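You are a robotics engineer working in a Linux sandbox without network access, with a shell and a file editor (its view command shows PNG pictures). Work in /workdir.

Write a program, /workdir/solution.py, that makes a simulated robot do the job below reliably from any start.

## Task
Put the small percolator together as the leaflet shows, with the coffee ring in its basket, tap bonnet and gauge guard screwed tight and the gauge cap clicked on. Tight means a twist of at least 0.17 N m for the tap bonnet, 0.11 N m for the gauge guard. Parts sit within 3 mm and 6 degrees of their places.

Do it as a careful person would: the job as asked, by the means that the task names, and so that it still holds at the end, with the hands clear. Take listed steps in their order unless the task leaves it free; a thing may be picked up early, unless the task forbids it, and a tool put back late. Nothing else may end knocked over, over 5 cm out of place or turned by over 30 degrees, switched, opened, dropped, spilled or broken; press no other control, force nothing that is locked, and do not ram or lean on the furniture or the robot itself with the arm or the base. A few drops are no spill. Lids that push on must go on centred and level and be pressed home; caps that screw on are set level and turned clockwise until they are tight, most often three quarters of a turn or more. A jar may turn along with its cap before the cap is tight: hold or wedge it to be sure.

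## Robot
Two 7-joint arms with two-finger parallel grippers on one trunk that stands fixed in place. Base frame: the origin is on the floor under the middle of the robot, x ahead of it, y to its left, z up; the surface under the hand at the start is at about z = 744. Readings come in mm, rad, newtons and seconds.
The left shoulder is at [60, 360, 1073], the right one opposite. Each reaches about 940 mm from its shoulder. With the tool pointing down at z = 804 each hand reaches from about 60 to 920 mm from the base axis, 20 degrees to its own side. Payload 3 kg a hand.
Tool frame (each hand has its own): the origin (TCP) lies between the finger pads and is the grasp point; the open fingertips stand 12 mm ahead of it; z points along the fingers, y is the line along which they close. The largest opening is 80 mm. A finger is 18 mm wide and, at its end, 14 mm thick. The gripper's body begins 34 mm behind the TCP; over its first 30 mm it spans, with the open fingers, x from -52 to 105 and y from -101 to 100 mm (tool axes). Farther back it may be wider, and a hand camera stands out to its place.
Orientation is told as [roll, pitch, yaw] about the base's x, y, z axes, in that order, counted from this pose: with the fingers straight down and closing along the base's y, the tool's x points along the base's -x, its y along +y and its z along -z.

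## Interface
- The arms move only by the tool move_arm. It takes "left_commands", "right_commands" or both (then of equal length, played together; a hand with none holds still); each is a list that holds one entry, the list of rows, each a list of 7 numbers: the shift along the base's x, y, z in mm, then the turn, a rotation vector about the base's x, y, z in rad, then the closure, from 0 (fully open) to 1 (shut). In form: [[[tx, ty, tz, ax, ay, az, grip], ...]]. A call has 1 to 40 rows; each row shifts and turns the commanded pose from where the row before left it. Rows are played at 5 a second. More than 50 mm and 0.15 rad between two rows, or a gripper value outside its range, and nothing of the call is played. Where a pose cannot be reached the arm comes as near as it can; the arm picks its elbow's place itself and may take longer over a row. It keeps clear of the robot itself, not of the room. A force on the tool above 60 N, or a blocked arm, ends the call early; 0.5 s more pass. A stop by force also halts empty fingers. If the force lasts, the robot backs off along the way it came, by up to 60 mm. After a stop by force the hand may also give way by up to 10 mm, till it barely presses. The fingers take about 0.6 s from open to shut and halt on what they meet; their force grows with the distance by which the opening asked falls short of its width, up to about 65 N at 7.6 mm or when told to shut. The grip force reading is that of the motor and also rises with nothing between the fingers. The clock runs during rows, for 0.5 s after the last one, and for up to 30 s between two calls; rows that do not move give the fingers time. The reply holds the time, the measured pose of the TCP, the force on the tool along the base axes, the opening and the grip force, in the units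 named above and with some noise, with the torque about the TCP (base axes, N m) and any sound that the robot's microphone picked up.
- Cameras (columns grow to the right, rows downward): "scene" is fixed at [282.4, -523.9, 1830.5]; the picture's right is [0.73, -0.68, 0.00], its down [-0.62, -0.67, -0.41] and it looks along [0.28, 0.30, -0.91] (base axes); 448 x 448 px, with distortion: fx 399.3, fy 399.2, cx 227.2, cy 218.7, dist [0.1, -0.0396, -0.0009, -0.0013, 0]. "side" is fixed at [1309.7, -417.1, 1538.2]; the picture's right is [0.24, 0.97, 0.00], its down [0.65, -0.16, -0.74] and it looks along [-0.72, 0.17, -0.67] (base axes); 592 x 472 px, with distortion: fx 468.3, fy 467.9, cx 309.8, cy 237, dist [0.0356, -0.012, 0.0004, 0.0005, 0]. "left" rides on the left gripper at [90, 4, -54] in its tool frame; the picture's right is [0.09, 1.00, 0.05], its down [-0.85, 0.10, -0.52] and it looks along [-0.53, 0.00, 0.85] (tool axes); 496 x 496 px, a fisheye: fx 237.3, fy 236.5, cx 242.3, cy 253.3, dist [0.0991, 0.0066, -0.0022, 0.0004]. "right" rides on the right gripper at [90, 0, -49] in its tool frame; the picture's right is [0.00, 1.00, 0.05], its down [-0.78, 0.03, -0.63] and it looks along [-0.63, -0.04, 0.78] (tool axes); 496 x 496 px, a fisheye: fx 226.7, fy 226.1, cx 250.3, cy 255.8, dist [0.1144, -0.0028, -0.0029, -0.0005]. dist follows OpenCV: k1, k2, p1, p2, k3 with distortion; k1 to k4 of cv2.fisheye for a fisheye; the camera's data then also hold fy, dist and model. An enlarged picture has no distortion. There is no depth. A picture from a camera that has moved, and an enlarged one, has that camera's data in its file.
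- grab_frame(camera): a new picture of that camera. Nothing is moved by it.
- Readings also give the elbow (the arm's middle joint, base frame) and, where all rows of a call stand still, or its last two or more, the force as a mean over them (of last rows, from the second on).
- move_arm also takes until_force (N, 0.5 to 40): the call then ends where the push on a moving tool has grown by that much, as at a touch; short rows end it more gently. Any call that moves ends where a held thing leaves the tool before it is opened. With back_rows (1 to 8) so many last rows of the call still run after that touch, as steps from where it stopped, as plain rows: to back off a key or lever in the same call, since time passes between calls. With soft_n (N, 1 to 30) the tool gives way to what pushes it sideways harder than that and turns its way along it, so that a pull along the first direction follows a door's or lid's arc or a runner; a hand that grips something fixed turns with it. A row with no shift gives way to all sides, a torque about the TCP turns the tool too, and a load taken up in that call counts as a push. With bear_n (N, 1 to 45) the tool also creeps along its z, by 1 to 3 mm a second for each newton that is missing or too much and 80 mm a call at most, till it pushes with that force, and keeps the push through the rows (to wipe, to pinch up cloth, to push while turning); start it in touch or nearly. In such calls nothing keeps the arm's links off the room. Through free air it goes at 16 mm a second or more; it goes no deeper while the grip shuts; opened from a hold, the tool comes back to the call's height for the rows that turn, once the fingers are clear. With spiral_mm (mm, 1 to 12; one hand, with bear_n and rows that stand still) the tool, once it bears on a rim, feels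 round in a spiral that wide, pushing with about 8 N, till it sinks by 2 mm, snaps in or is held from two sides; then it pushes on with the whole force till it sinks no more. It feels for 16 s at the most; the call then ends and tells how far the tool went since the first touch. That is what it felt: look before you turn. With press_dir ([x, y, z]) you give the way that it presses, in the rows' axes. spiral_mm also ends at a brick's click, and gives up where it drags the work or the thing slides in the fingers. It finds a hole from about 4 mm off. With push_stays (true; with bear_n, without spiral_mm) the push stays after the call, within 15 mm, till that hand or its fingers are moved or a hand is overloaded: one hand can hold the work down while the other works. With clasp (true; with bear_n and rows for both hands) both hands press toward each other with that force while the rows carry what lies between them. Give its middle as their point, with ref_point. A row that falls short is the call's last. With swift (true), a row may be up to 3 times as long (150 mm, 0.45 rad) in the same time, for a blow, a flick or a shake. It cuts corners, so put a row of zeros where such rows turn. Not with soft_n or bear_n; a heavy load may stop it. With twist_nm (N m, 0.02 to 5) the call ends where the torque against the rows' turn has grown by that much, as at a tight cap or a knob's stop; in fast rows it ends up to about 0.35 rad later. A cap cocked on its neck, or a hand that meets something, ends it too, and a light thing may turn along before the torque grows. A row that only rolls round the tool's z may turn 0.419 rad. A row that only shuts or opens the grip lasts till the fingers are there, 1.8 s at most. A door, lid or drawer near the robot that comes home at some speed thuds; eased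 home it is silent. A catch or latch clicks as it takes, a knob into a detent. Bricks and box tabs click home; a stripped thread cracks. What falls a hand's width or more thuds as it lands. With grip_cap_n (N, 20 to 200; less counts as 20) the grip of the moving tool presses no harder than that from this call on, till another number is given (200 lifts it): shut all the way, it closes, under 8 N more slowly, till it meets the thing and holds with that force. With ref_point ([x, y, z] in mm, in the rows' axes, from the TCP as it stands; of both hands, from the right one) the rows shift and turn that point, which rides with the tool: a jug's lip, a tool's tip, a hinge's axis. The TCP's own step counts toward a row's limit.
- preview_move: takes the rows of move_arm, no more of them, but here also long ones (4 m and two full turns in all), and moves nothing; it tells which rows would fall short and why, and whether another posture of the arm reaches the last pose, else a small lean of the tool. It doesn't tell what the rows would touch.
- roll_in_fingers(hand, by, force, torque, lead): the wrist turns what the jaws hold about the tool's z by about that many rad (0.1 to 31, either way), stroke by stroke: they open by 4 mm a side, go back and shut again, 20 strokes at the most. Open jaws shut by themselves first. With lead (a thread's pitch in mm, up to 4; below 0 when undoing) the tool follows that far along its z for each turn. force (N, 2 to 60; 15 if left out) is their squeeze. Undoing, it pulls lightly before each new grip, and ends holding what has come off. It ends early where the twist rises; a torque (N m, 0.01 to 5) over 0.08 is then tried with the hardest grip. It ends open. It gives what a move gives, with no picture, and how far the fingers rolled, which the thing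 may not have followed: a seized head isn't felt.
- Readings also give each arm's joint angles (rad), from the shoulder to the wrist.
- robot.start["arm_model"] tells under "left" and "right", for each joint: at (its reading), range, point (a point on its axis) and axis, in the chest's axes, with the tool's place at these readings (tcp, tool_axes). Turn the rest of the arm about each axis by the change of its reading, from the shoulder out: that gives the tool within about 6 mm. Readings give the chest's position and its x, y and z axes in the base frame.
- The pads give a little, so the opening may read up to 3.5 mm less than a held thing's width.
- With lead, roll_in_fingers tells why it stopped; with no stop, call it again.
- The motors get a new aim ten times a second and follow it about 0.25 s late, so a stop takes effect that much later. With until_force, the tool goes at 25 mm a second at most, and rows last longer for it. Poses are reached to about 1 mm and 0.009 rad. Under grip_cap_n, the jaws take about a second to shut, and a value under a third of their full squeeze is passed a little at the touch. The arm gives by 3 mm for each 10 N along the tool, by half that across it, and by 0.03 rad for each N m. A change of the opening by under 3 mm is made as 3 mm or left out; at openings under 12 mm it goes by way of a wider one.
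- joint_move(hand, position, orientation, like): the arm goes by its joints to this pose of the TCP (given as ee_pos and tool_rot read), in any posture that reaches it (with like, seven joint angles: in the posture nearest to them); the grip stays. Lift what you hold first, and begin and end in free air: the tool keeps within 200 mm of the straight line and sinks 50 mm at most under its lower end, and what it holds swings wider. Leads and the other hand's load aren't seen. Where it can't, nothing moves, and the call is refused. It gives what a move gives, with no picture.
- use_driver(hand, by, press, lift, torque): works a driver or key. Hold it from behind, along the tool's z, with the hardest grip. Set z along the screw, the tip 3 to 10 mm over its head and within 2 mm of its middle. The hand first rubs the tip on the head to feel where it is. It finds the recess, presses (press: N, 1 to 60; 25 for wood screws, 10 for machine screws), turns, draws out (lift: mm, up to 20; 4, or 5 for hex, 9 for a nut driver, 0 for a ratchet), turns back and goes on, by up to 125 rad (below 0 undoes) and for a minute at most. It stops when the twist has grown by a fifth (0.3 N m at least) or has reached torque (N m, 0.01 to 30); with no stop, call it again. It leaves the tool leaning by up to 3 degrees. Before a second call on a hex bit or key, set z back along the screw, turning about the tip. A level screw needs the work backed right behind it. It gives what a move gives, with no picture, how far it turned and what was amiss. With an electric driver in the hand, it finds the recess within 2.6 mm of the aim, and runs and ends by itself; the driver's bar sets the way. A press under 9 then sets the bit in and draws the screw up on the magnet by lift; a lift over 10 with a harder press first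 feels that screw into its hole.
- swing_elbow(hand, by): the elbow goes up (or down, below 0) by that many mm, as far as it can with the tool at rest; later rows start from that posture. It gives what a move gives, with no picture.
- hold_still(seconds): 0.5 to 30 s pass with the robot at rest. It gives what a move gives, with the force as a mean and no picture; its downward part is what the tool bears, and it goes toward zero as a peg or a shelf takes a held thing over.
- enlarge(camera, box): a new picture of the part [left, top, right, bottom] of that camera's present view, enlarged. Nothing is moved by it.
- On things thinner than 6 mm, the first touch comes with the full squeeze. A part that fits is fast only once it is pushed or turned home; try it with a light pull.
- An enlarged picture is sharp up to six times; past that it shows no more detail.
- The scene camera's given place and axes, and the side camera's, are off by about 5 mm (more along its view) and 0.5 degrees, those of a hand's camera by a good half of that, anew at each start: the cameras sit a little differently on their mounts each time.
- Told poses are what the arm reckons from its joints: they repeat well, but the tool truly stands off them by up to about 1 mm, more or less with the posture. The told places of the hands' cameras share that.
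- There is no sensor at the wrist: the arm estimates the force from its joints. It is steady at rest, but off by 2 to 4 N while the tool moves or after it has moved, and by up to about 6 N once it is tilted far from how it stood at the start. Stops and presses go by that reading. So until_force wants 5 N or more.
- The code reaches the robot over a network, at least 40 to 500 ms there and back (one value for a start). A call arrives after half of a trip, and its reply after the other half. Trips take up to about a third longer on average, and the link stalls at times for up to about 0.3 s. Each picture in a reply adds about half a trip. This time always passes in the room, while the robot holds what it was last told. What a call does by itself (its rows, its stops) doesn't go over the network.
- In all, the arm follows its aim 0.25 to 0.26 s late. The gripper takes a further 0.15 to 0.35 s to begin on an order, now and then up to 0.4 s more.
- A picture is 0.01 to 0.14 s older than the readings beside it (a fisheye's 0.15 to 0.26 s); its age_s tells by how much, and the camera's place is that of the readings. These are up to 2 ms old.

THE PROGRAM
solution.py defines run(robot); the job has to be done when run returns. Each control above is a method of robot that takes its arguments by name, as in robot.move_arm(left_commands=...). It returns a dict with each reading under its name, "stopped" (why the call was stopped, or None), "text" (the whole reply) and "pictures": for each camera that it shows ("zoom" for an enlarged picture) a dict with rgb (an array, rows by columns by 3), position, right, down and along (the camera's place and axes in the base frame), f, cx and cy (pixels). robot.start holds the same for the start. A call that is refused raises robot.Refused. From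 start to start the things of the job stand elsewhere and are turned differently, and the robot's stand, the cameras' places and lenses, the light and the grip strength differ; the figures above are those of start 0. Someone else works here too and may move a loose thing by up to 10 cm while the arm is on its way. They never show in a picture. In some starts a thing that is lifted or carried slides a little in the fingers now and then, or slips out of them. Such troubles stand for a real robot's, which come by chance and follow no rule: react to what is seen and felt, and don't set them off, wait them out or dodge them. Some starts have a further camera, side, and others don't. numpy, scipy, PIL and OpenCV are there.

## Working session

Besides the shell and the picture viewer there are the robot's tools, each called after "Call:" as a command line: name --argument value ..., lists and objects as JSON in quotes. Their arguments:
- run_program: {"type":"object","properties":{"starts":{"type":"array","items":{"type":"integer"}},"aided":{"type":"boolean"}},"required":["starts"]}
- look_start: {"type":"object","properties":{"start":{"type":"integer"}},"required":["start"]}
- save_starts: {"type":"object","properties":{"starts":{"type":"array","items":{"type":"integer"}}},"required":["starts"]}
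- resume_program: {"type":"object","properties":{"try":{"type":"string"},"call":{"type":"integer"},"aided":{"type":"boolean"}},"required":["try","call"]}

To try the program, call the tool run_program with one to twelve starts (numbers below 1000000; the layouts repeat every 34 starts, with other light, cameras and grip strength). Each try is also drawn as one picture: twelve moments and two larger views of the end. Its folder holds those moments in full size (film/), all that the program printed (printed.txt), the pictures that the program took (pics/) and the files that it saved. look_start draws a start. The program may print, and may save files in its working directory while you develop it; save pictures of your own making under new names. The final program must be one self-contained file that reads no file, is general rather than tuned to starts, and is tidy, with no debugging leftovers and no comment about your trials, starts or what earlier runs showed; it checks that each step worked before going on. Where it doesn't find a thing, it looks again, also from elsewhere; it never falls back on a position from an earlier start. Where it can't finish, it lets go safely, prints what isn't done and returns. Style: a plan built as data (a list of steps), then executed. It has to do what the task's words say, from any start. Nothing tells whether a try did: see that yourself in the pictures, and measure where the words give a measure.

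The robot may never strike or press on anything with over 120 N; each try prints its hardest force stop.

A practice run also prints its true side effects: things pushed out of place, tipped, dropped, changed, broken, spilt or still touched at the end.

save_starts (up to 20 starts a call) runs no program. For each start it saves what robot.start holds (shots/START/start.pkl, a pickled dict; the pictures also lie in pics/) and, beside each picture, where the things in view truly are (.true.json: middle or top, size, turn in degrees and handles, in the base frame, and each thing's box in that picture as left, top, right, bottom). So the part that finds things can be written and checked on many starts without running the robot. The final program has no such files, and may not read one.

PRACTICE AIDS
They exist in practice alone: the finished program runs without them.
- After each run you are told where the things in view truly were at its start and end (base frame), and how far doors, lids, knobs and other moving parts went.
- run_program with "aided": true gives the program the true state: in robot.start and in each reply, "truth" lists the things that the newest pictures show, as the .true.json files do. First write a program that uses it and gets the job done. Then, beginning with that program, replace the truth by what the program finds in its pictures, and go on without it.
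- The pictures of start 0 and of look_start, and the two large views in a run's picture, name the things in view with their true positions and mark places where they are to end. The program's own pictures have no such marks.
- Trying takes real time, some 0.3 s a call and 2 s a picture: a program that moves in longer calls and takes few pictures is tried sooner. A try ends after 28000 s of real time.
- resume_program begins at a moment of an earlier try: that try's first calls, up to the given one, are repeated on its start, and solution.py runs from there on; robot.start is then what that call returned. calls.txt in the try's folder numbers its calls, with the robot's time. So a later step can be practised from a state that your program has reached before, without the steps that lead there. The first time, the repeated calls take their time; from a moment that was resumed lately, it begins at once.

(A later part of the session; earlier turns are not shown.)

View /workdir/v/a.png

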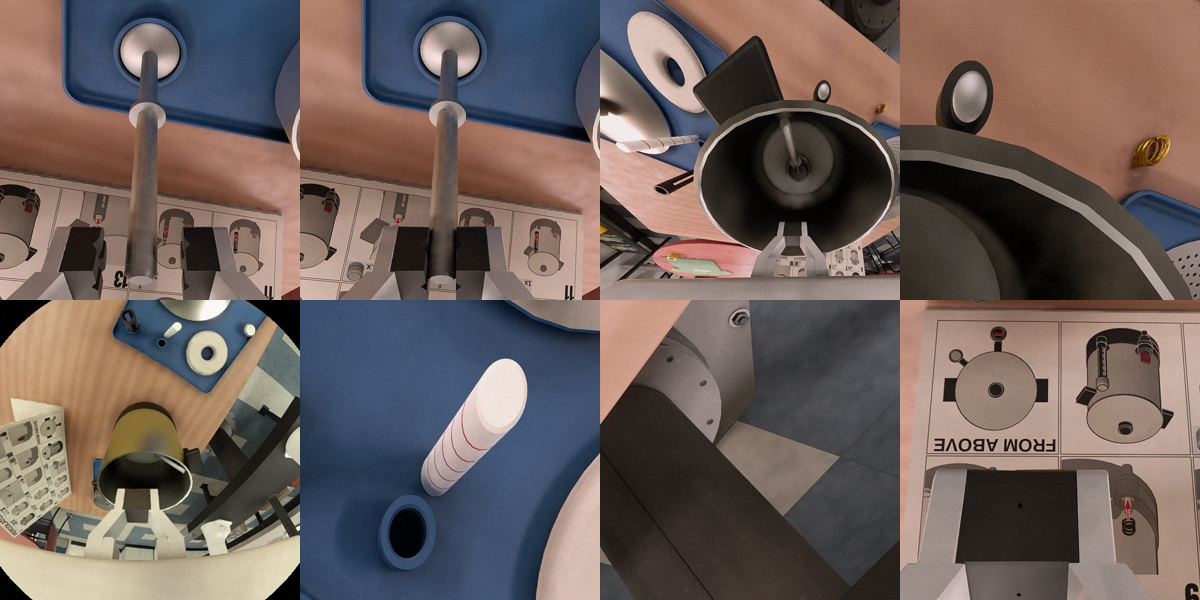

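```bash
cd /workdir && cat dev/d_hand.py; sed -n 43,54p dev/c_things.py; cat dev/e_plan.py
```

```text
@lru_cache
def hand_shape(gap):
    """The hand at this opening, with the edges of its fingers that its own camera sees."""
    a, z, t, g = 8.85, -5.0, 9.5, 3.8
    ends = np.array([
        ((a, 0, z), (a, t, z)), ((a, t, z), (a, t, 8)), ((a, 0, z), (a, 0, g - 2.2)), ((a, 14.4, z), (a, 14.4, 8)),
        ((a, 0, g - 2.2), (a, 1.6, g)), ((a, 1.6, g), (a, 0, g + 2.2)), ((a, 0, z), (2.2, 0, z)),
        ((2.2, 0, z), (0, 1.6, z)), ((0, 1.6, z), (-2.2, 0, z)), ((-2.2, 0, z), (-a, 0, z)),
        ((-a, 0, z), (-a, 8.4, z)), ((-a, 8.4, z), (a, 8.4, z)), ((8.55, 1, 10.4), (8.55, t, 10.4)),
        ((9.86, 25.7, -21), (9.86, 25.7, -31)), ((8.74, 15.26, z), (9.86, 25.7, -21)),
        ((-a, 8.4, z), (-10.36, 18.1, -24))]) + vec(0, gap / 2, 0)
    pieces = [Block((-30, -110, -100), (22, 110, -33)), Lines(np.r_[ends, ends * (1, -1, 1)], 1.0)]
    for at in (ORIGIN, upright((0, 0, 0), pi)):
        pieces += [Block((-8.3, gap / 2 + 1.7, -4.9), (8.3, gap / 2 + 14.2, 10.2), at),
                   Block((-8.3, -4, 0), (8.3, 2.5, 38), at @ Pose(vec(0, gap / 2 + 12, -6), turn(vec(-2.62, 0, 0))))]
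    return Shape(*pieces)


def find_mount(views, tool, gap):
    """How a hand's camera truly sits, from enlarged views of its open fingers."""
    shape, camera = Shape(hand_shape(gap).pieces[1], rough=0.12), views[0].camera
    shifts = lattice(*[span(-9, 9, 0.9)] * 3)
    guesses = scan(shape, shifts, [tool], views, 0.5, 3)
    fit = best_of(Fitting(shape, guess, views, [4] * 3 + [0.014] * 3).solve(1.0) for guess in guesses)
    return camera.inverse() @ tool @ fit.pose.inverse() @ camera, fit.match


POT, TRAYS = "percolator", ("basket tray", "lid tray")
BODY = [(0, 5), (86.2, 5), (86.2, 55.6), (85.2, 55.7), (85.2, 223), (83, 223.2), (83, 58), (26, 58), (26, 72),
        (22.7, 72), (19.7, 65.5), (19.7, 61), (0, 61)]
FITTINGS = [
    Block((-25, 86, 188), (25, 112, 195), sharp="xy"), Block((-25, -112, 188), (25, -86, 195), sharp="xy"),
    Lathe([(0, 45.5), (5.7, 45.5), (7.4, 67.5), (12.8, 67.5), (12.8, 73.5), (0, 73.5)], Pose(TAP)),
    Lathe([(9.4, 73.5), (12.8, 73.5), (12.8, 97.4), (10.7, 97.4), (9.4, 96.1)], Pose(TAP)),
    Lathe([(0, 62.8), (11.8, 62.8), (11.8, 81), (7.45, 81), (7.45, 88.3), (0, 88.3)], Pose(GAUGE)),
    pipe(TAP, 78, 6.9, 37), pipe(GAUGE, 69.5, 5.3, 28)]
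POT_BODY, POT_FITTINGS = Shape(Lathe(BODY), rough=0.6), Shape(Blank(BODY), *FITTINGS)
SHAPES = {
    POT: Shape(Lathe(BODY), *FITTINGS, rough=0.3),
# ---------------------------------------------------------------- planning

WIDEST = 80.0
EMPTY = 1.5     # shut fingers that are nearer to each other hold nothing
PAD = 3.5       # the pads' middle lies this far ahead of the TCP
RELEASE = 8.0   # the fingers open by this much to let go
HOVER = 8.0     # a part is lined up this far over what it goes onto
CLEAR = 185.0   # this far over the table the hand clears all loose parts
HIGH = 335.0    # and this far it clears everything
HAND = np.concatenate([
    box_points((-21, -101, -60), (21, 101, -34), 14), box_points((-29, -101, -105), (29, 101, -70), 18),
    box_points((-52, -17, -82), (-30, 17, -44), 13), box_points((30, -26, -92), (107, 26, -46), 15),
    (46 * level(span(0, 2 * pi, 0.3)) + span(-230, -110, 20)[:, None, None] * UP).reshape(-1, 3),
    box_points((-25, -88, -160), (25, 88, -125), 25)])
HAND_BALLS = [(0, 0, -5, 28), (75, 0, -68, 42), (0, 0, -65, 54), (0, 70, -70, 48), (0, -70, -70, 48),
              (0, 0, -140, 50), (0, 60, -142, 38), (0, -60, -142, 38), (0, 0, -200, 55)]
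YAWS, FINE_YAWS = np.arange(24) * pi / 12, np.arange(72) * pi / 36
TILTS = np.radians([-54, -48, -42, -36, -29, -22, -15, -8, 0, 8, 15, 22, 28])
# Ever more awkward ways to take a part where there is little room, in degrees.
ROLLS, SKEWS = ([0], [-7, 7], [-14, -10, 10, 14], [-22, -18, 18, 22]), (0, 18, 34, 46, 56)


def finger_points(inner, outer):
    """The room that both fingers take at openings between inner and outer."""
    one = np.concatenate([
        box_points((-9, inner / 2 + 3, -5), (9, outer / 2 + 14, 12), 4.5),
        box_points((-10, inner / 2 + 12, -34), (10, outer / 2 + 25, -16), 7)])
    return np.r_[one, one * vec(1, -1, 1)]


class Relief:
    """How high things stand over the table, as a map."""

    CELL, CORNER, SIZE = 2.0, vec(-100, -1000), (700, 1000)

    def __init__(self, table, clouds):
        points = np.concatenate([np.zeros((1, 3)), *clouds])
        self.maps = {0: np.full(self.SIZE, table, np.float32)}
        np.maximum.at(self.maps[0], self.cells(points), points[:, 2].astype(np.float32))

    def cells(self, points):
        index = np.rint((points[..., :2] - self.CORNER) / self.CELL).astype(int)
        return index[..., 0].clip(0, self.SIZE[0] - 1), index[..., 1].clip(0, self.SIZE[1] - 1)

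    def lack(self, points, aside, above):
        """By how much each set of points must rise to keep these distances."""
        if aside not in self.maps:
            size = 2 * ceil(aside / self.CELL) + 1
            disc = cv2.getStructuringElement(cv2.MORPH_ELLIPSE, (size, size))
            self.maps[aside] = cv2.dilate(self.maps[0], disc)
        return np.max(self.maps[aside][self.cells(points)] + above - points[..., 2], -1)


@dataclass(frozen=True)
class Stance:
    """A pose of one hand, and how awkward it is."""
    p: np.ndarray
    yaw: float
    roll: float = 0.0
    tilt: float = 0.0
    cost: float = 0.0

    @property
    def angles(self):
        return vec(self.yaw, self.roll, self.tilt)

    @cached_property
    def pose(self):
        return Pose(self.p, attitude(self.angles))

    def shifted(self, shift):
        return replace(self, p=self.p + shift)

    def distance(self, other):
        return norm(self.p - other.p) + 100 * norm(wrap(self.angles - other.angles))


def stance_of(pose):
    return Stance(pose.p, *Rotation.from_matrix(pose.R @ TOOL_DOWN).as_euler("ZXY") * (1, 1, -1))


def righting(held):
    """The hand's roll and tilt at which a part held like this is upright."""
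    x, y, z = held.axis
    return np.arcsin(y), atan2(-x, -z)


def opening(part, skew):
    """How far the fingers open to take a part that lies between them at this angle."""
    return part.play + (part.width + 18 * abs(sin(skew))) / cos(skew)


def pinched(part, tool, pose):
    """A part's pose in the tool's frame once the pads have centred it, and swung it square if it lies."""
    held = tool.inverse() @ pose
    swing = fallen(pose) * np.arcsin(held.axis[1]) * unit(np.cross((0, 1, 0), held.axis))
    grasp = held.out(held.into(PAD * UP)[2] * UP)
    return Pose(vec(grasp[0], -part.aside, grasp[2]), turn(swing)) @ held.shifted(-grasp)


def load_of(part, held):
    return np.r_[finger_points(part.width, part.width), held.out(part.shape.cloud[::7])]


def carried(points, p, R):
    return p[:, None] + points @ R.transpose(0, 2, 1)


def rate(chain, relief, p, angles, fingers, rise, top, margin=5):
    """The stances that can be had at most `rise` above p and left upward to `top`, best first."""
    R = attitude(angles)
    hand, tips = carried(HAND, p, R), carried(fingers, p, R)
    lack = np.maximum(relief.lack(hand, margin, 3.5), relief.lack(tips, 2, 1.2)).clip(0)
    keep = (lack <= rise) & (norm(p - chain.shoulder) < 1050) & (norm(p[:, :2] - chain.shoulder[:2] * (1, -1)) > 370)
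    if not keep.any():
        return []
    cramped = ((relief.lack(hand, 14, 9) > lack).astype(float) + (relief.lack(hand, 9, 5) > lack)
               + 4 * (relief.lack(hand, 5, 3) > lack) + 1.5 * (relief.lack(tips, 5, 0) > lack + 3))[keep]
    p, angles, lack = (p + lack[:, None] * UP)[keep], angles[keep], lack[keep]
    angles[:, 0] = chain.unwrap(p, angles[:, 0])
    q, slack = chain.posture(p, angles)
    high = np.c_[p[:, :2], np.maximum(p[:, 2] + 30, np.broadcast_to(top, keep.shape)[keep])]
    slack = np.minimum(slack, chain.posture(high, angles)[1] + 0.04)
    arm = chain.underside(q)
    fine = (slack > 0.016 * margin) & (relief.lack(arm, 2 * margin + 4, margin) <= 0)
    across = (0.3 - p[:, 1] / chain.shoulder[1]).clip(0)
    cost = (cramped + (relief.lack(arm, 30, 30) > 0) + (norm(angles[:, 1:] * (2, 1)) / rad(20)) ** 2
            + 4 * lack / (rise + 2) + 2 * (1 - slack / 0.4).clip(0) ** 2
            + 0.03 * q[:, 6] ** 2 + 0.5 * q[:, 4] ** 2 + 2 * across ** 2)
    return [Stance(p[i], *angles[i], cost[i]) for i in np.argsort(cost) if fine[i]]


def bulk(chain, stances):
    """The middles and radii of balls that fill an arm and its hand in each of these stances."""
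    p, angles = np.array([stance.p for stance in stances]), np.array([stance.angles for stance in stances])
    balls = chain.balls(chain.posture(p, angles)[0]) + [(p + attitude(angles) @ ball[:3], ball[3]) for ball in HAND_BALLS]
    return np.stack([middle for middle, _ in balls], 1), vec(*(radius for _, radius in balls))


def apart(many, some):
    """The room between one arm in each of many stances and the other arm in all of some."""
    return (norm(many[0][:, :, None, None] - some[0]) - many[1][:, None, None] - some[1]).min((1, 2, 3))


def arch(heights):
    """The lowest profile without dips that lies over all these heights."""
    n = np.arange(len(heights))
    i, j, k = n[:, None, None], n[None, :, None], n[None, None, :]
    chord = heights[i] + (heights[j] - heights[i]) * (k - i) / np.maximum(j - i, 1)
    return np.where((i <= k) & (k <= j), chord, -np.inf).max((0, 1))


def route(chain, relief, start, goal, load):
    """Stances that lead up from start, over everything and down to goal, or None."""
    first, last = (replace(end, yaw=chain.unwrap(end.p, end.yaw)).angles for end in (start, goal))
    count = 2 + int(max(norm(goal.p - start.p) / 32, norm(last - first) / 0.12))
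    share, angles = np.linspace(0, 1, count), np.linspace(first, last, count)
    R, points = attitude(angles), np.r_[HAND, load]
    # An arm that starts near a limit may take a few steps to leave it.
    least = np.minimum(chain.posture(start.p[None], first[None])[1].clip(-0.4) + 0.03 * np.arange(-1, count - 1), 0.02)
    for margin, pull in ((26, 0), (26, 70), (26, -70), (14, 0), (14, 70), (14, 140), (9, 40)):
        p = np.linspace(start.p, goal.p, count)
        p -= (pull * np.sin(pi * share))[:, None] * level(heading(p - chain.shoulder))
        lack = np.maximum(relief.lack(carried(points, p, R), margin, margin), 0)
        p[:, 2] += np.maximum.reduce([np.r_[0, lack[:-1]], lack, np.r_[lack[1:], 0]])
        for _ in range(3):
            p[:, 2] = arch(p[:, 2])
            q, slack = chain.posture(p, angles)
            lack = relief.lack(chain.underside(q), margin, margin).clip(0)
            p[:, 2] += 1.5 * lack
            if any(slack < least) or not lack.any():
                break
        if all(slack >= least) and not lack.any():
            return [Stance(place, *turned) for place, turned in zip(p, angles)] + [goal]
    return None
```

```bash
cd /workdir && cat dev/h_planner.py
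```

```text
# ---------------------------------------------------------------- choosing hands and stances

@dataclass(frozen=True)
class Move:
    hand: "Hand"
    take: Stance
    put: Stance
    held: Pose    # the part in the tool's frame
    direct: bool  # to the part's seat, and not to a spot from which it is taken anew

    @cached_property
    def cost(self):
        detour = min(3, self.hand.offset(self.take) / 8) + norm(self.take.p - self.hand.aim.p) / 800
        return self.take.cost + self.put.cost + 0.15 * abs(self.take.yaw - self.put.yaw) + detour

    @cached_property
    def end(self):
        return self.put.pose @ self.held


class Planner:
    def __init__(self, hands, scene):
        self.hands, self.scene, self.failed = hands, scene, []

    def wary(self, stance, cost=0.0):
        """The stance with this cost added, and more for each time that a like one has failed."""
        alike = sum(norm((stance.p - other.p)[:2]) < 90 and norm(wrap(stance.angles - other.angles)) < 0.45 for other in self.failed)
        return replace(stance, cost=stance.cost + cost + 5 * alike)

    def room(self, part):
        """The relief without the part and what lies within it on its seat."""
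        within = [name for name in self.scene.seated if PARTS[name].seat is part.seat
                  and (part.seat is not AXIS or name == part.onto) and not part.aside]
        return self.scene.relief(part.name, *within)

    def grips(self, hand, part, pose, relief, angles, rise, offset=0.0, skew=0.0):
        """The stances in which the part lies between the pads, `offset` off their middle."""
        R, (yaw, _, tilt) = attitude(angles), angles.T
        height = part.bite + 8.5 * np.cos(tilt) + 8.85 * np.abs(np.sin(tilt))
        if fallen(pose):
            height[:] = min(part.bite + 8, part.shape.height - 3)
        p = pose.p + height[:, None] * pose.axis + part.aside * R[..., 1] - PAD * R[..., 2] + offset * level(yaw)
        fingers = finger_points(part.width, opening(part, skew))
        return rate(hand.chain, relief, p, angles, fingers, rise, self.scene.table + CLEAR)

    def snatches(self, hand, part, pose, relief, skew):
        """The stances in which a lying part can be taken anywhere along its length, and by so much aslant."""
        if not fallen(pose) or opening(part, skew) > WIDEST + 4:
            return []
        angles = lattice(heading(pose.axis) + np.unique([-skew, skew, pi - skew, pi + skew]), [0], TILTS)
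        bites = span(part.bite, 8, 15) if part.bite > 100 else [part.bite]
        return [self.wary(take) for bite in bites
                for take in self.grips(hand, replace(part, bite=bite), pose, relief, angles, 8, skew=skew)]

    def takes(self, hand, part, pose, relief, rolls=(0.0,)):
        """The stances in which the part can be taken.

        A ring needs room to turn, and falls straightest from fingers that slant so that the camera sees it from above.
        A spring needs enough of it between the pads."""
        if fallen(pose):
            return map(self.wary, self.grips(hand, part, pose, relief, lattice(heading(pose.axis) + vec(0, pi), rolls, TILTS), 8))
        if part.flats:
            angles = lattice(FINE_YAWS, [0], TILTS[np.abs(TILTS) < rad(40)])
            takes = self.grips(hand, part, pose, relief, angles, 1, -1.8 * np.sign(angles[:, 2:]))
            return [self.wary(take, np.interp(take.tilt, (-0.38, -0.26, -0.14, 0.14, 0.38), (0, 9, 14, 14, 10))) for take in takes
                    if sum(other.tilt == take.tilt and abs(other.yaw - take.yaw) < 0.3 for other in takes) == 7]
        angles = lattice(FINE_YAWS if any(rolls) else YAWS, rolls, TILTS)
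        if part.shape.size > 15:
            return map(self.wary, self.grips(hand, part, pose, relief, angles, 3))
        takes, axis = [], pose.out(along(AXIS, part.shape.height * UP, 0.1))
        for offset in (0, -4, 4):
            for take in self.grips(hand, part, pose, relief, angles, 9, offset):
                hold = part.shape.height * np.mean(np.abs(take.pose.into(axis) - PAD * UP).max(1) < 8.5)
                takes += [self.wary(take, abs(offset) / 2 + np.interp(hold, (2.8, 4.5, 6.5, 8), (16, 4, 0.7, 0)))] * bool(hold > 2.8)
        return takes

    def puts(self, hand, part, held, relief, spare=False):
        """The stances in which the held part is on its seat, or so near over it that it can be let go.

        A plan keeps some room to spare, since the part will not lie in the fingers quite as planned.
        A rubber part goes in best, and if it sticks only, while the other hand holds the pot."""
        roll, tilt = righting(held)
        if not -rad(80) < tilt < rad(55):
            return []
        angles = lattice(YAWS, [roll], [tilt])
        p = self.scene.seat(part, part.rest).p - apply(attitude(angles), held.p)
        top = p[:, 2] + (RIM if part.seat is AXIS else part.entry) + 25 - part.rest
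        fingers = finger_points(part.width, part.width + RELEASE)
        puts = rate(hand.chain, relief, p, angles, fingers, part.drop * (1 - 0.07 * spare), top, 4 + spare)
        puts = [self.wary(put, 7 * self.blind(hand, part, held, put, relief) + 2 / len(puts)) for put in puts]
        if part.soft and puts:
            holds, alone = self.holds(hand), 30 if self.scene.wedged(part) else 5
            puts = [put if holds([put]) else replace(put, cost=put.cost + alone) for put in puts]
        return puts

    def blind(self, hand, part, held, put, relief):
        """Whether the pot hides a seat beside it from the hand's camera."""
        mouth, sight = self.scene.seat(part, part.entry).p, put.pose.R @ (hand.bracket.p - held.p)
        return part.seat is not AXIS and relief.lack(along(mouth + 0.4 * sight, mouth + sight, 6), 14, 0) > 0

    def leeway(self, hand):
        """How far to either side the hand can turn the part that it holds on its seat."""
        turns = {round(wrap(put.yaw - hand.stance.yaw) / YAWS[1])
                 for put in self.puts(hand, hand.part, hand.held, self.room(hand.part))}
        return YAWS[1] * next((vec(low, low + 2) for low in (-1, 0, -2) if {low, low + 1, low + 2} <= turns), vec(-0.4, 0.4))

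    def holds(self, hand):
        """A function that tells the stances in which the other hand is over the lid's knob, well clear of those given."""
        chain, angles = self.hands[hand is self.hands[0]].chain, lattice(YAWS, [0], np.radians([-20, 0, 20, 35]))
        p = np.tile(self.scene.poses["lid"].out((SHAPES["lid"].height + 24) * UP), (len(angles), 1))
        holds = [self.wary(hold) for hold in rate(chain, self.scene.relief(), p, angles, finger_points(0, 0), 1, p[:, 2] + 60)]
        others = holds and bulk(chain, holds)

        def clear_of(stances):
            rooms = apart(others, bulk(hand.chain, stances)) if holds else []
            return sorted((replace(hold, cost=hold.cost - room / 12) for hold, room in zip(holds, rooms) if room > 50),
                          key=lambda hold: hold.cost)
        return clear_of

    def fingertip(self, part, shift):
        """A hand, and its stance with one fingertip on a ring in the pot halfway through sliding it by this shift.

        It reaches that deep only wide open and rolled, with one end of its body in the pot."""
        relief, choices = self.scene.relief(part.name), []
        top = vec(*self.scene.poses[part.name].p[:2], self.scene.seat(part, part.home + part.shape.height).p[2])
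        grid = lattice(FINE_YAWS, np.radians([-19, -17, -15, 15, 17, 19]), np.radians([-8, -4, 0, 4]), [30, 34, 38, 42])
        tips = apply(attitude(grid[:, :3]), 12.5 * UP - np.sign(grid[:, 1:2]) * vec(0, WIDEST / 2 + 14, 0))
        p = top + shift / 2 - grid[:, 3:] * unit(shift) - tips
        for hand in self.hands:
            stances = rate(hand.chain, relief, p, grid[:, :3], finger_points(WIDEST, WIDEST), 0, p[:, 2] + 80, 4)
            choices += [(hand, self.wary(stance, hand.offset(stance) / 300)) for stance in stances]
        if not choices:
            raise OutOfReach(f"no finger can reach the {part.name}")
        return min(choices, key=lambda choice: choice[1].cost)

    def rests(self, hand, part, held, relief, spots):
        """The stances in which the held part stands on one of the spots, or else lies on it, or else touches it."""
        roll, tilt = righting(held)
        for lean in [0] + [sign * rad(lean) for lean, _ in part.shape.lying[:1] for sign in (1, -1)] + [-tilt]:
            angles = np.tile(lattice(YAWS, [roll], [wrap(tilt + lean)]), (len(spots), 1))
            R = attitude(angles)
            p = np.repeat(spots, len(YAWS), 0) - apply(R, held.out(part.shape.middle)) * (1, 1, 0)
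            p -= (held.out(part.shape.cloud) @ R[0, 2]).min() * UP
            fingers = finger_points(part.width, part.width + part.play)
            stances = rate(hand.chain, relief, p, angles, fingers, 12 if lean == -tilt else 3, p[:, 2] + 80)
            if stances:
                return stances
        return []

    def fits(self, hand, stance):
        """Whether the hand, with what it holds, can take this stance."""
        load = load_of(hand.part, hand.held)
        return bool(rate(hand.chain, self.scene.relief(), stance.p[None], stance.angles[None], load, 0, stance.p[2]))

    def options(self, part, pose, direct, takes):
        """Moves that take the part from this pose in one of these ways: the best for each way to end, upright ends first."""
        relief, room, moves, tries = self.scene.relief(part.name), self.room(part), [], {}
        spots = None if direct else self.scene.free_spots(part)
        for hand in self.hands:
            groups = {}
            for take in takes(hand, part, pose, room if self.scene.at_seat(part, pose) else relief):
                held = pinched(part, take.pose, pose)
                groups.setdefault((*np.rint(20 * held.axis), *np.rint(held.p / 3)), []).append((take, held))
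            for group in groups.values():
                held = group[0][1]
                puts = self.puts(hand, part, held, room, True) if direct else self.rests(hand, part, held, relief, spots)
                moves += [Move(hand, take, put, held, direct) for take, held in group[:5] for put in puts]
        for move in sorted(moves, key=lambda move: (fallen(move.end), move.cost)):
            end = move.end
            kind = (*np.rint(end.out(part.shape.middle)[:2] / 50), *np.rint(1.2 * end.axis), direct and move.take.tilt)
            if tries.setdefault(kind, 0) < 6:
                over = move.put.shifted((self.scene.seat(part, part.entry + HOVER).p[2] - end.p[2] if direct else 30) * UP)
                way = route(move.hand.chain, relief, move.take.shifted(30 * UP), over, load_of(part, move.held))
                tries[kind] += 6 if way else 1
                yield from [move] if way else []

    def stands_up(self, part, pose):
        """Whether a part that lies like this can be stood up in one move."""
        relief, spots = self.scene.relief(part.name), self.scene.free_spots(part)
        return any(not fallen(rest.pose @ take.pose.inverse() @ pose)
                   for hand in self.hands for take in self.takes(hand, part, pose, relief) if abs(take.tilt) > rad(20)
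                   for rest in self.rests(hand, part, take.pose.inverse() @ pose, relief, spots)[:1])

    def move(self, part):
        """The best move to the part's seat, or to a spot from which that is much easier."""
        pose = self.scene.poses[part.name]
        plans = [(move.cost, move) for move in islice(self.options(part, pose, True, self.takes), 1)]
        for takes in ([partial(self.takes, rolls=np.radians(rolls)) for rolls in ROLLS]
                      + [partial(self.snatches, skew=rad(skew)) for skew in SKEWS]):
            easy = plans and (plans[0][0] < 15 or self.scene.wedged(part))
            relays = list(islice(self.options(part, pose, False, takes), 0 if easy else 28 if fallen(pose) else 6))
            plans += [(move.cost + onward.cost + 4, move)
                      for move in relays for onward in islice(self.options(part, move.end, True, self.takes), 1)]
            if plans:
                return min(plans, key=lambda plan: plan[0])[1]
            for move in relays:
                if fallen(move.end) and self.stands_up(part, move.end):
                    return move
        return None

    def sweep(self, part, firm, hold):
        """The hand, its first stance and the angle for strokes that screw the part on.

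        Light strokes are as long as can be; firm ones are short, and may have to leave room to hold the pot."""
        pose, room, step, runs = self.scene.seat(part, part.home), self.room(part), FINE_YAWS[1], []
        for hand in self.hands:
            for tilt in TILTS[np.abs(TILTS) < rad(31)]:
                run = []
                stances = map(self.wary, self.grips(hand, part, pose, room, lattice(FINE_YAWS, [0], [tilt]), 0.5))
                for stance in sorted(stances, key=lambda stance: stance.yaw):
                    run = [stance] + (run[:3 if firm else 24] if run and stance.yaw - run[0].yaw < 1.5 * step else [])
                    cost = 1.5 * np.mean([one.cost for one in run]) + hand.offset(stance) / 150 - len(run)
                    runs += [(cost, hand, run)] * (len(run) > 3)
        if not runs:
            raise Trouble(f"no hand has room to turn the {part.name}")
        runs.sort(key=lambda choice: choice[0])
        holds = {hand: self.holds(hand) for hand in self.hands if hold}
        hand, run = next(((hand, run) for cost, hand, run in runs if hold and cost < runs[0][0] + 8 and holds[hand](run[::3])),
                         runs[0][1:])
        return hand, run[0], run[0].yaw - run[-1].yaw

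    def lookout(self, point, height, tried=()):
        """A hand and a stance at this height from which it sees the point, away from the eyes tried."""
        relief, choices = self.scene.relief(), []
        grid = lattice(YAWS, [0], np.radians([0, -15]), np.radians([0, 15, 28, 40]))
        angles, slant = grid[:, :3], UP - np.tan(grid[:, 3:]) * level(grid[:, 0])
        for hand in (hand for hand in self.hands if not hand.part):
            bracket = attitude(angles) @ hand.bracket.p
            p = point + (self.scene.table + height + bracket[:, 2:] - point[2]) * slant - bracket
            for stance in rate(hand.chain, relief, p, angles, finger_points(0, WIDEST), 0, p[:, 2]):
                eye = stance.pose.out(hand.bracket.p)
                cost = (stance.cost + 2.5 * norm((eye - point)[:2]) / (eye - point)[2] + norm(stance.p - hand.aim.p) / 300
                        + 0.5 * abs(stance.yaw - hand.chain.unwrap(hand.aim.p, hand.stance.yaw))
                        + 6 * sum(max(0, 1 - norm((eye - other)[:2]) / 220) for other in tried))
                choices.append((cost, hand, stance))
        if not choices:
            raise OutOfReach("no hand can look there")
        return min(choices, key=lambda choice: choice[0])[1:]
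```

```bash
cd /workdir && cat rs.py | cut -c1-220; cat dev/i_scout.py
```

```text
# usage: rs.py run action part [count] -> builds a solution that resumes at that step
import sys,pickle,base64,os
S=pickle.load(open(f'runs/{sys.argv[1]}/states.pkl','rb')); key=[k for k in S if k[0]==sys.argv[2] and sys.argv[3] in k[-1]][0]
n=int(sys.argv[4]) if len(sys.argv)>4 else 20
open('dev/xr.py','w').write(f'''
import base64
STATE = pickle.loads(base64.b64decode({base64.b64encode(pickle.dumps(S[key]))!r}))
PLAN = PLAN[[step[:2] for step in PLAN].index({key!r}) - {os.environ.get('BACK',0)}:][:{n}]
def _init(self, robot):
    D.calls, st, table, poses, seated, hands = STATE
    for pic in st["pictures"].values(): pic["rgb"] = np.zeros((496, 496, 3), np.uint8)
    robot.start = {{**st, **hands[0][4], **hands[1][4]}}
    Scout.__init__(self, robot); self.turned = dict.fromkeys(PARTS, 0.0)
    self.scene.table, self.scene.poses, self.scene.seated = table, {{k: Pose(*v) for k, v in poses.items()}}, seated
    for h, (b, m, a, c, r) in zip(self.hands, hands): h.bracket, h.mount, h.aim, h.closure = Pose(*b), Pose(*m), Pose(*a), c
Job.__init__ = _init
''')
os.system('sh mk.sh xr.py'); print('call',S[key][0])
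# ---------------------------------------------------------------- getting about and looking

ROSETTE = [AXIS, *level(np.arange(6) * pi / 3)]


class Scout:
    """Moves the hands about and keeps the scene up to date."""

    def __init__(self, robot):
        self.robot, self.scene, self.hunches = robot, Scene(TABLE), {name: [] for name in PARTS}
        self.hands = [Hand(robot, side) for side in ("left", "right")]
        self.planner = Planner(self.hands, self.scene)

    def other(self, hand):
        return self.hands[hand is self.hands[0]]

    def berth(self, hand):
        """Where a hand waits out of the way."""
        bearing = 0.85 * np.sign(hand.chain.shoulder[1])
        return Stance(vec(*(hand.chain.shoulder + 400 * level(bearing))[:2], self.scene.table + HIGH), bearing)

    def way(self, hand, start, goal):
        load = load_of(hand.part, hand.held) if hand.part else finger_points(hand.gap, hand.gap)
        return route(hand.chain, self.scene.relief(), start, goal, load)

    def travel(self, hand, goal):
        way = [goal] if hand.offset(goal) < 10 else self.way(hand, hand.stance, goal)
        if not way:
            via = replace(self.berth(hand), yaw=0.0).shifted(vec(150, -hand.chain.shoulder[1], 0))
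            legs = self.way(hand, hand.stance, via), self.way(hand, via, goal)
            if not all(legs):
                raise Trouble(f"the {hand.side} hand has no free way")
            way = legs[0] + legs[1]
        if min((stance.p[1] - self.other(hand).aim.p[1]) * np.sign(hand.chain.shoulder[1]) for stance in way) < 430:
            self.park(self.other(hand))
        D.log("  travel", hand.side, goal.p, np.degrees(goal.angles).round())  #D
        hand.follow(way)

    def park(self, hand):
        if hand.offset(self.berth(hand)) > 30:
            way = self.way(hand, hand.stance, self.berth(hand))
            if not way:
                raise Trouble(f"the {hand.side} hand has no free way")
            hand.follow(way)

    def unwind(self):
        """Takes an arm that has wound itself up back to its usual posture, high over the work."""
        for hand in self.hands:
            if hand.wound:
                berth = self.berth(hand).shifted(80 * UP)
                with suppress(Trouble):
                    self.park(hand)
                with suppress(Trouble):
                    self.park(self.other(hand))
                    if hand.climb(berth.p[2]) < 40:
                        hand.repose(berth)

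    def visit(self, point, height, tried):
        """Takes a hand to where it sees the point from a new side."""
        self.unwind()
        hand, stance = self.planner.lookout(vec(*point[:2], self.scene.table), height, tried)
        self.travel(hand, stance)
        tried.append(hand.pose.out(hand.bracket.p))
        return hand

    def survey(self):
        """Finds the pot, the trays, the leaflet and all parts."""
        scene, tried = self.scene, []
        for hand in self.hands:
            calibrated = hand.calibrate()
            if hand.aim.p[2] < TABLE + HIGH or not calibrated:
                hand.shift(max(TABLE + HIGH - hand.aim.p[2], 30) * UP)
            calibrated or hand.calibrate()
        views = [hand.frame() for hand in self.hands]
        views += [View(picture) for name, picture in self.robot.start["pictures"].items() if name in ("scene", "side")]
        for point in ((600, 200), (600, -400), (750, -100), None):
            if scene.sketch(views):
                break
            if not point:
                raise Trouble("the pot, the trays and the leaflet were not all found")
            views.append(self.visit(point, HIGH, tried).frame())
        D.scene(scene)  #D
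        pot = [hand.zoom(scene.cloud(POT), 20) for hand in self.hands]
        scene.level(pot, [scene.poses[POT]])
        for index, tray in enumerate(TRAYS):
            hand = self.visit(scene.poses[tray].p, HIGH, [])
            pot.append(hand.zoom(scene.cloud(POT)))
            sure = scene.level(pot, [scene.poses[POT]])
            frame = hand.frame()
            for name in (tray, "leaflet"):
                scene.refine(name, [frame], 10)
            self.search(hand, [name for name in PARTS if PARTS[name].tray == index], scene.poses[tray].p, 300, frame)
            tried.append(frame.eye)
        if not sure:
            self.find_pot(pot, 20)
        for name in PARTS:
            if name not in scene.poses and not self.find(name, scene.poses[TRAYS[PARTS[name].tray]].p, 300, tried):
                raise Trouble(f"the {name} was not found")
        scene.turn_trays()
        D.scene(scene)  #D

    def find_pot(self, views, radius):
        """Seeks the pot within this radius from one side after another, till its place and its turn are sure."""
        scene, last, tried = self.scene, self.scene.poses[POT], [view.eye for view in views]
        for _ in range(4):
            views = views[-1:] + [self.visit(last.p, HIGH + 30, tried).zoom(last.out(SHAPES[POT].cloud), radius)]
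            places = last.p + lattice(*[span(-radius, radius, 8)] * 2, [0])
            if scene.level(views, scan(POT_BODY, places, [ORIGIN], views, 7, 2)) and len(views) > 1:
                return
        raise DeadEnd("the pot with its tap and gauge was not found")

    def examine(self, hand, name, pose, reach=4):
        """Fits a part in an enlarged view; one that has fallen may stand askew on something low.

        A match counts for less where straight rims or the table's edge might feign it."""
        scene, view = self.scene, hand.zoom(pose.out(SHAPES[name].cloud), reach + 6)
        fit = scene.fit(name, pose, [view], reach, spin=True)
        if name in scene.last and 0.15 < fit.match < SEEN and not fallen(pose):
            askew = Fitting(SHAPES[name], fit.pose, [view], (4, 4, 4, 0.1, 0.1, 0.1), scene.things(name)).solve(6)
            fit = askew if askew.match > max(SEEN, fit.match + 0.15) else fit
        D.fit("examine", name, fit, pose)  #D
        return replace(fit, match=min(fit.match, 0.25 + 1.5 * fit.cross) * (1 - scene.overhang(name, fit.pose, view)))

    def spot(self, hand, name, areas):
        """Seeks a part in these (view, middle, radius); notes it if an enlarged view bears it out, or else as a hunch."""
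        scene, best, pose = self.scene, SEEN, None
        unlikely = 0.0 if PARTS[name].tippy or name in scene.last else 0.12
        for rests, handicap in ((STANDING, 0.0), (SHAPES[name].lying, unlikely)):
            if rests and best < SURE:
                fits = [scene.fit(name, guess, [view], 5) for view, middle, radius in areas
                        for guess in scene.guesses(name, [view], middle, radius, rests, 5 if len(areas) == 1 else 2)]
                for fit in sorted(fits, key=lambda fit: -fit.likeness(0.75))[:3]:
                    if fit.likeness(0.75) > 0.15 and fit.sight > 0.4 and best < SURE:
                        fit = self.examine(hand, name, fit.pose)
                        score = fit.evidence() - handicap
                        if score > best:
                            best, pose = score, fit.pose
                        elif score > LIKELY:
                            self.hunches[name].append((score, fit.pose))
        if pose:
            scene.note(name, pose)

    def search(self, hand, names, middle, radius, frame=None):
        """Seeks these parts in a circle from where the hand is: first all of it at once, then piece by piece."""
        middle, names = vec(*middle[:2], self.scene.table), sorted(names, key=lambda name: -SHAPES[name].size)
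        pieces = [(middle + 0.7 * radius * way, 0.5 * radius) for way in ROSETTE]
        for circles in [[(middle, radius)]] + [pieces] * (radius > 200):
            names = [name for name in names if name not in self.scene.poses]
            areas = [(frame or hand.frame() if size > 200 else hand.zoom(at + circle(size, 20), 20), at, size)
                     for at, size in circles if names]
            for name in names:
                self.spot(hand, name, areas)

    def rummage(self, name, near):
        """Seeks a lost part in views from two sides at once, since it may lie askew on or in something."""
        scene, tried, views = self.scene, [], []
        middles = [vec(*near[:2], scene.table) + 190 * way for way in ROSETTE]
        for _ in range(2):
            hand = self.visit(near, HIGH + 30, tried)
            views.append([hand.zoom(middle + np.r_[circle(140, 0), circle(110, 130)]) for middle in middles])
        for middle, *pair in zip(middles, *views):
            fit = scene.perched(name, pair, middle, 125)
            D.fit("perched", name, fit, fit.pose)  #D
            if fit.evidence() > SEEN:
                return scene.note(name, fit.pose)
            self.hunches[name] += [(fit.evidence(), fit.pose)] * int(fit.evidence() > FAINT)

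    def find(self, name, near, radius, tried=()):
        """Seeks a part from one place after another, first around the given point; at last it follows its best hunches."""
        tried, scene = list(tried), self.scene
        around = sorted((scene.poses[thing].p for thing in (POT, *TRAYS)), key=lambda point: norm(point - near))
        D.log("FIND", name, near, radius)  #D
        for count, (middle, size, height) in enumerate([(near, radius, CLEAR + 50), (near, 300, HIGH), (near, radius, CLEAR + 50)]
                                                       + [(point, 350, HIGH) for point in around]):
            with suppress(OutOfReach):
                missing = [other for other in PARTS if other not in scene.poses]
                self.search(self.visit(middle, height, tried), missing, middle, size)
                if count == 2 and name in scene.last and name not in scene.poses:
                    self.rummage(name, near)
            if name in scene.poses:
                return True
        fits, hunches, middle = [], self.hunches[name], SHAPES[name].middle
        while hunches and len(fits) < 3:
            _, pose = max(hunches, key=lambda hunch: hunch[0])
            hunches[:] = [hunch for hunch in hunches if norm(hunch[1].out(middle) - pose.out(middle)) > 15]
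            with suppress(OutOfReach):
                fits.append(self.examine(self.visit(pose.out(middle), pose.p[2] - scene.table + CLEAR, []), name, pose))
        fit = best_of(fits, 0.35)
        if fit.likeness(0.35) > LIKELY:
            scene.note(name, fit.pose)
        return name in scene.poses

    def review(self, hand, point, sought):
        """Checks what stands around a point and seeks, once, what is gone; tells whether all was in its place."""
        frame, scene = hand.frame(), self.scene
        before = {name: pose for name, pose in scene.loose().items() if name not in sought}
        for tray in TRAYS:
            if norm((scene.poses[tray].p - point)[:2]) < 260:
                scene.refine(tray, [frame], 3)
        for name, pose in before.items():
            fit = scene.fit(name, pose, [frame], 3) if norm((pose.p - point)[:2]) < 260 else best_of([])
            if fit.sight > 0.6 and (fit.likeness(0.75) < SEEN or norm(fit.pose.p - pose.p) > 4):
                D.fit("suspect", name, fit, pose)  #D
                fit = self.examine(hand, name, pose)
                if fit.match > SEEN:
                    scene.note(name, fit.pose)
                elif fit.match < FAINT and fit.sight > 0.5:
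                    scene.forget(name)
                    sought.add(name)
        for name, pose in before.items():
            self.search(hand, [name], pose.p, SHOVE)
        for name, pose in before.items():
            name in scene.poses or self.find(name, pose.p, SHOVE, [frame.eye])
        return (norm(hand.pose.p - frame.tool.p) < 2
                and all(name in scene.poses and norm(scene.poses[name].p - pose.p) < 6 for name, pose in before.items()))
```

Call:
run_program --starts '[2026]' --aided true

```text
start 2026: the program ran to its end; ended at 993 s after 612 calls; force stops 0; side effects: none; picture: runs/071_start2026/film.png
truly, at the start (base frame, mm): pump stem middle [767.0, 5.0, 818.0], turned 159.0 degrees; stem spring middle [704.0, 0.0, 751.0], turned 7.0 degrees; coffee basket middle [742.0, 160.0, 767.0], turned -171.0 degrees; coffee filter ring middle [590.0, -448.0, 752.0], turned 141.0 degrees; spreader plate middle [612.0, 49.0, 751.0], turned -66.0 degrees; percolator lid middle [676.0, -587.0, 766.0], turned 54.0 degrees; tap seat cup middle [597.0, 241.0, 758.0], turned 1.0 degrees; tap spring middle [522.0, -59.0, 746.0], turned -129.0 degrees; sight tube middle [693.0, -453.0, 806.0], turned 10.0 degrees; tap bonnet middle [555.0, 153.0, 771.0], turned 178.0 degrees; gauge guard middle [768.0, -448.0, 805.0], turned 48.0 degrees; gauge cap middle [520.0, -542.0, 755.0], turned -56.0 degrees; small percolator middle [656.0, -179.0, 851.0], turned -141.0 degrees; basket tray middle [674.0, 86.0, 745.0], turned -88.0 degrees
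truly, at the end (base frame, mm): pump stem middle [666.0, -198.0, 876.0], turned 157.0 degrees; coffee basket middle [666.0, -199.0, 912.0], turned 162.0 degrees; coffee filter ring middle [666.0, -200.0, 899.0], turned 110.0 degrees; spreader plate middle [666.0, -198.0, 938.0], turned -62.0 degrees; percolator lid middle [665.0, -198.0, 979.0], turned 55.0 degrees; tap seat cup middle [578.0, -103.0, 832.0], turned -10.0 degrees; tap spring middle [578.0, -104.0, 836.0], turned -170.0 degrees; sight tube middle [548.0, -203.0, 892.0], turned 12.0 degrees; tap bonnet middle [578.0, -103.0, 856.0], turned -177.0 degrees; gauge guard middle [548.0, -204.0, 883.0], turned 48.0 degrees; gauge cap middle [548.0, -204.0, 950.0], turned -55.0 degrees
```

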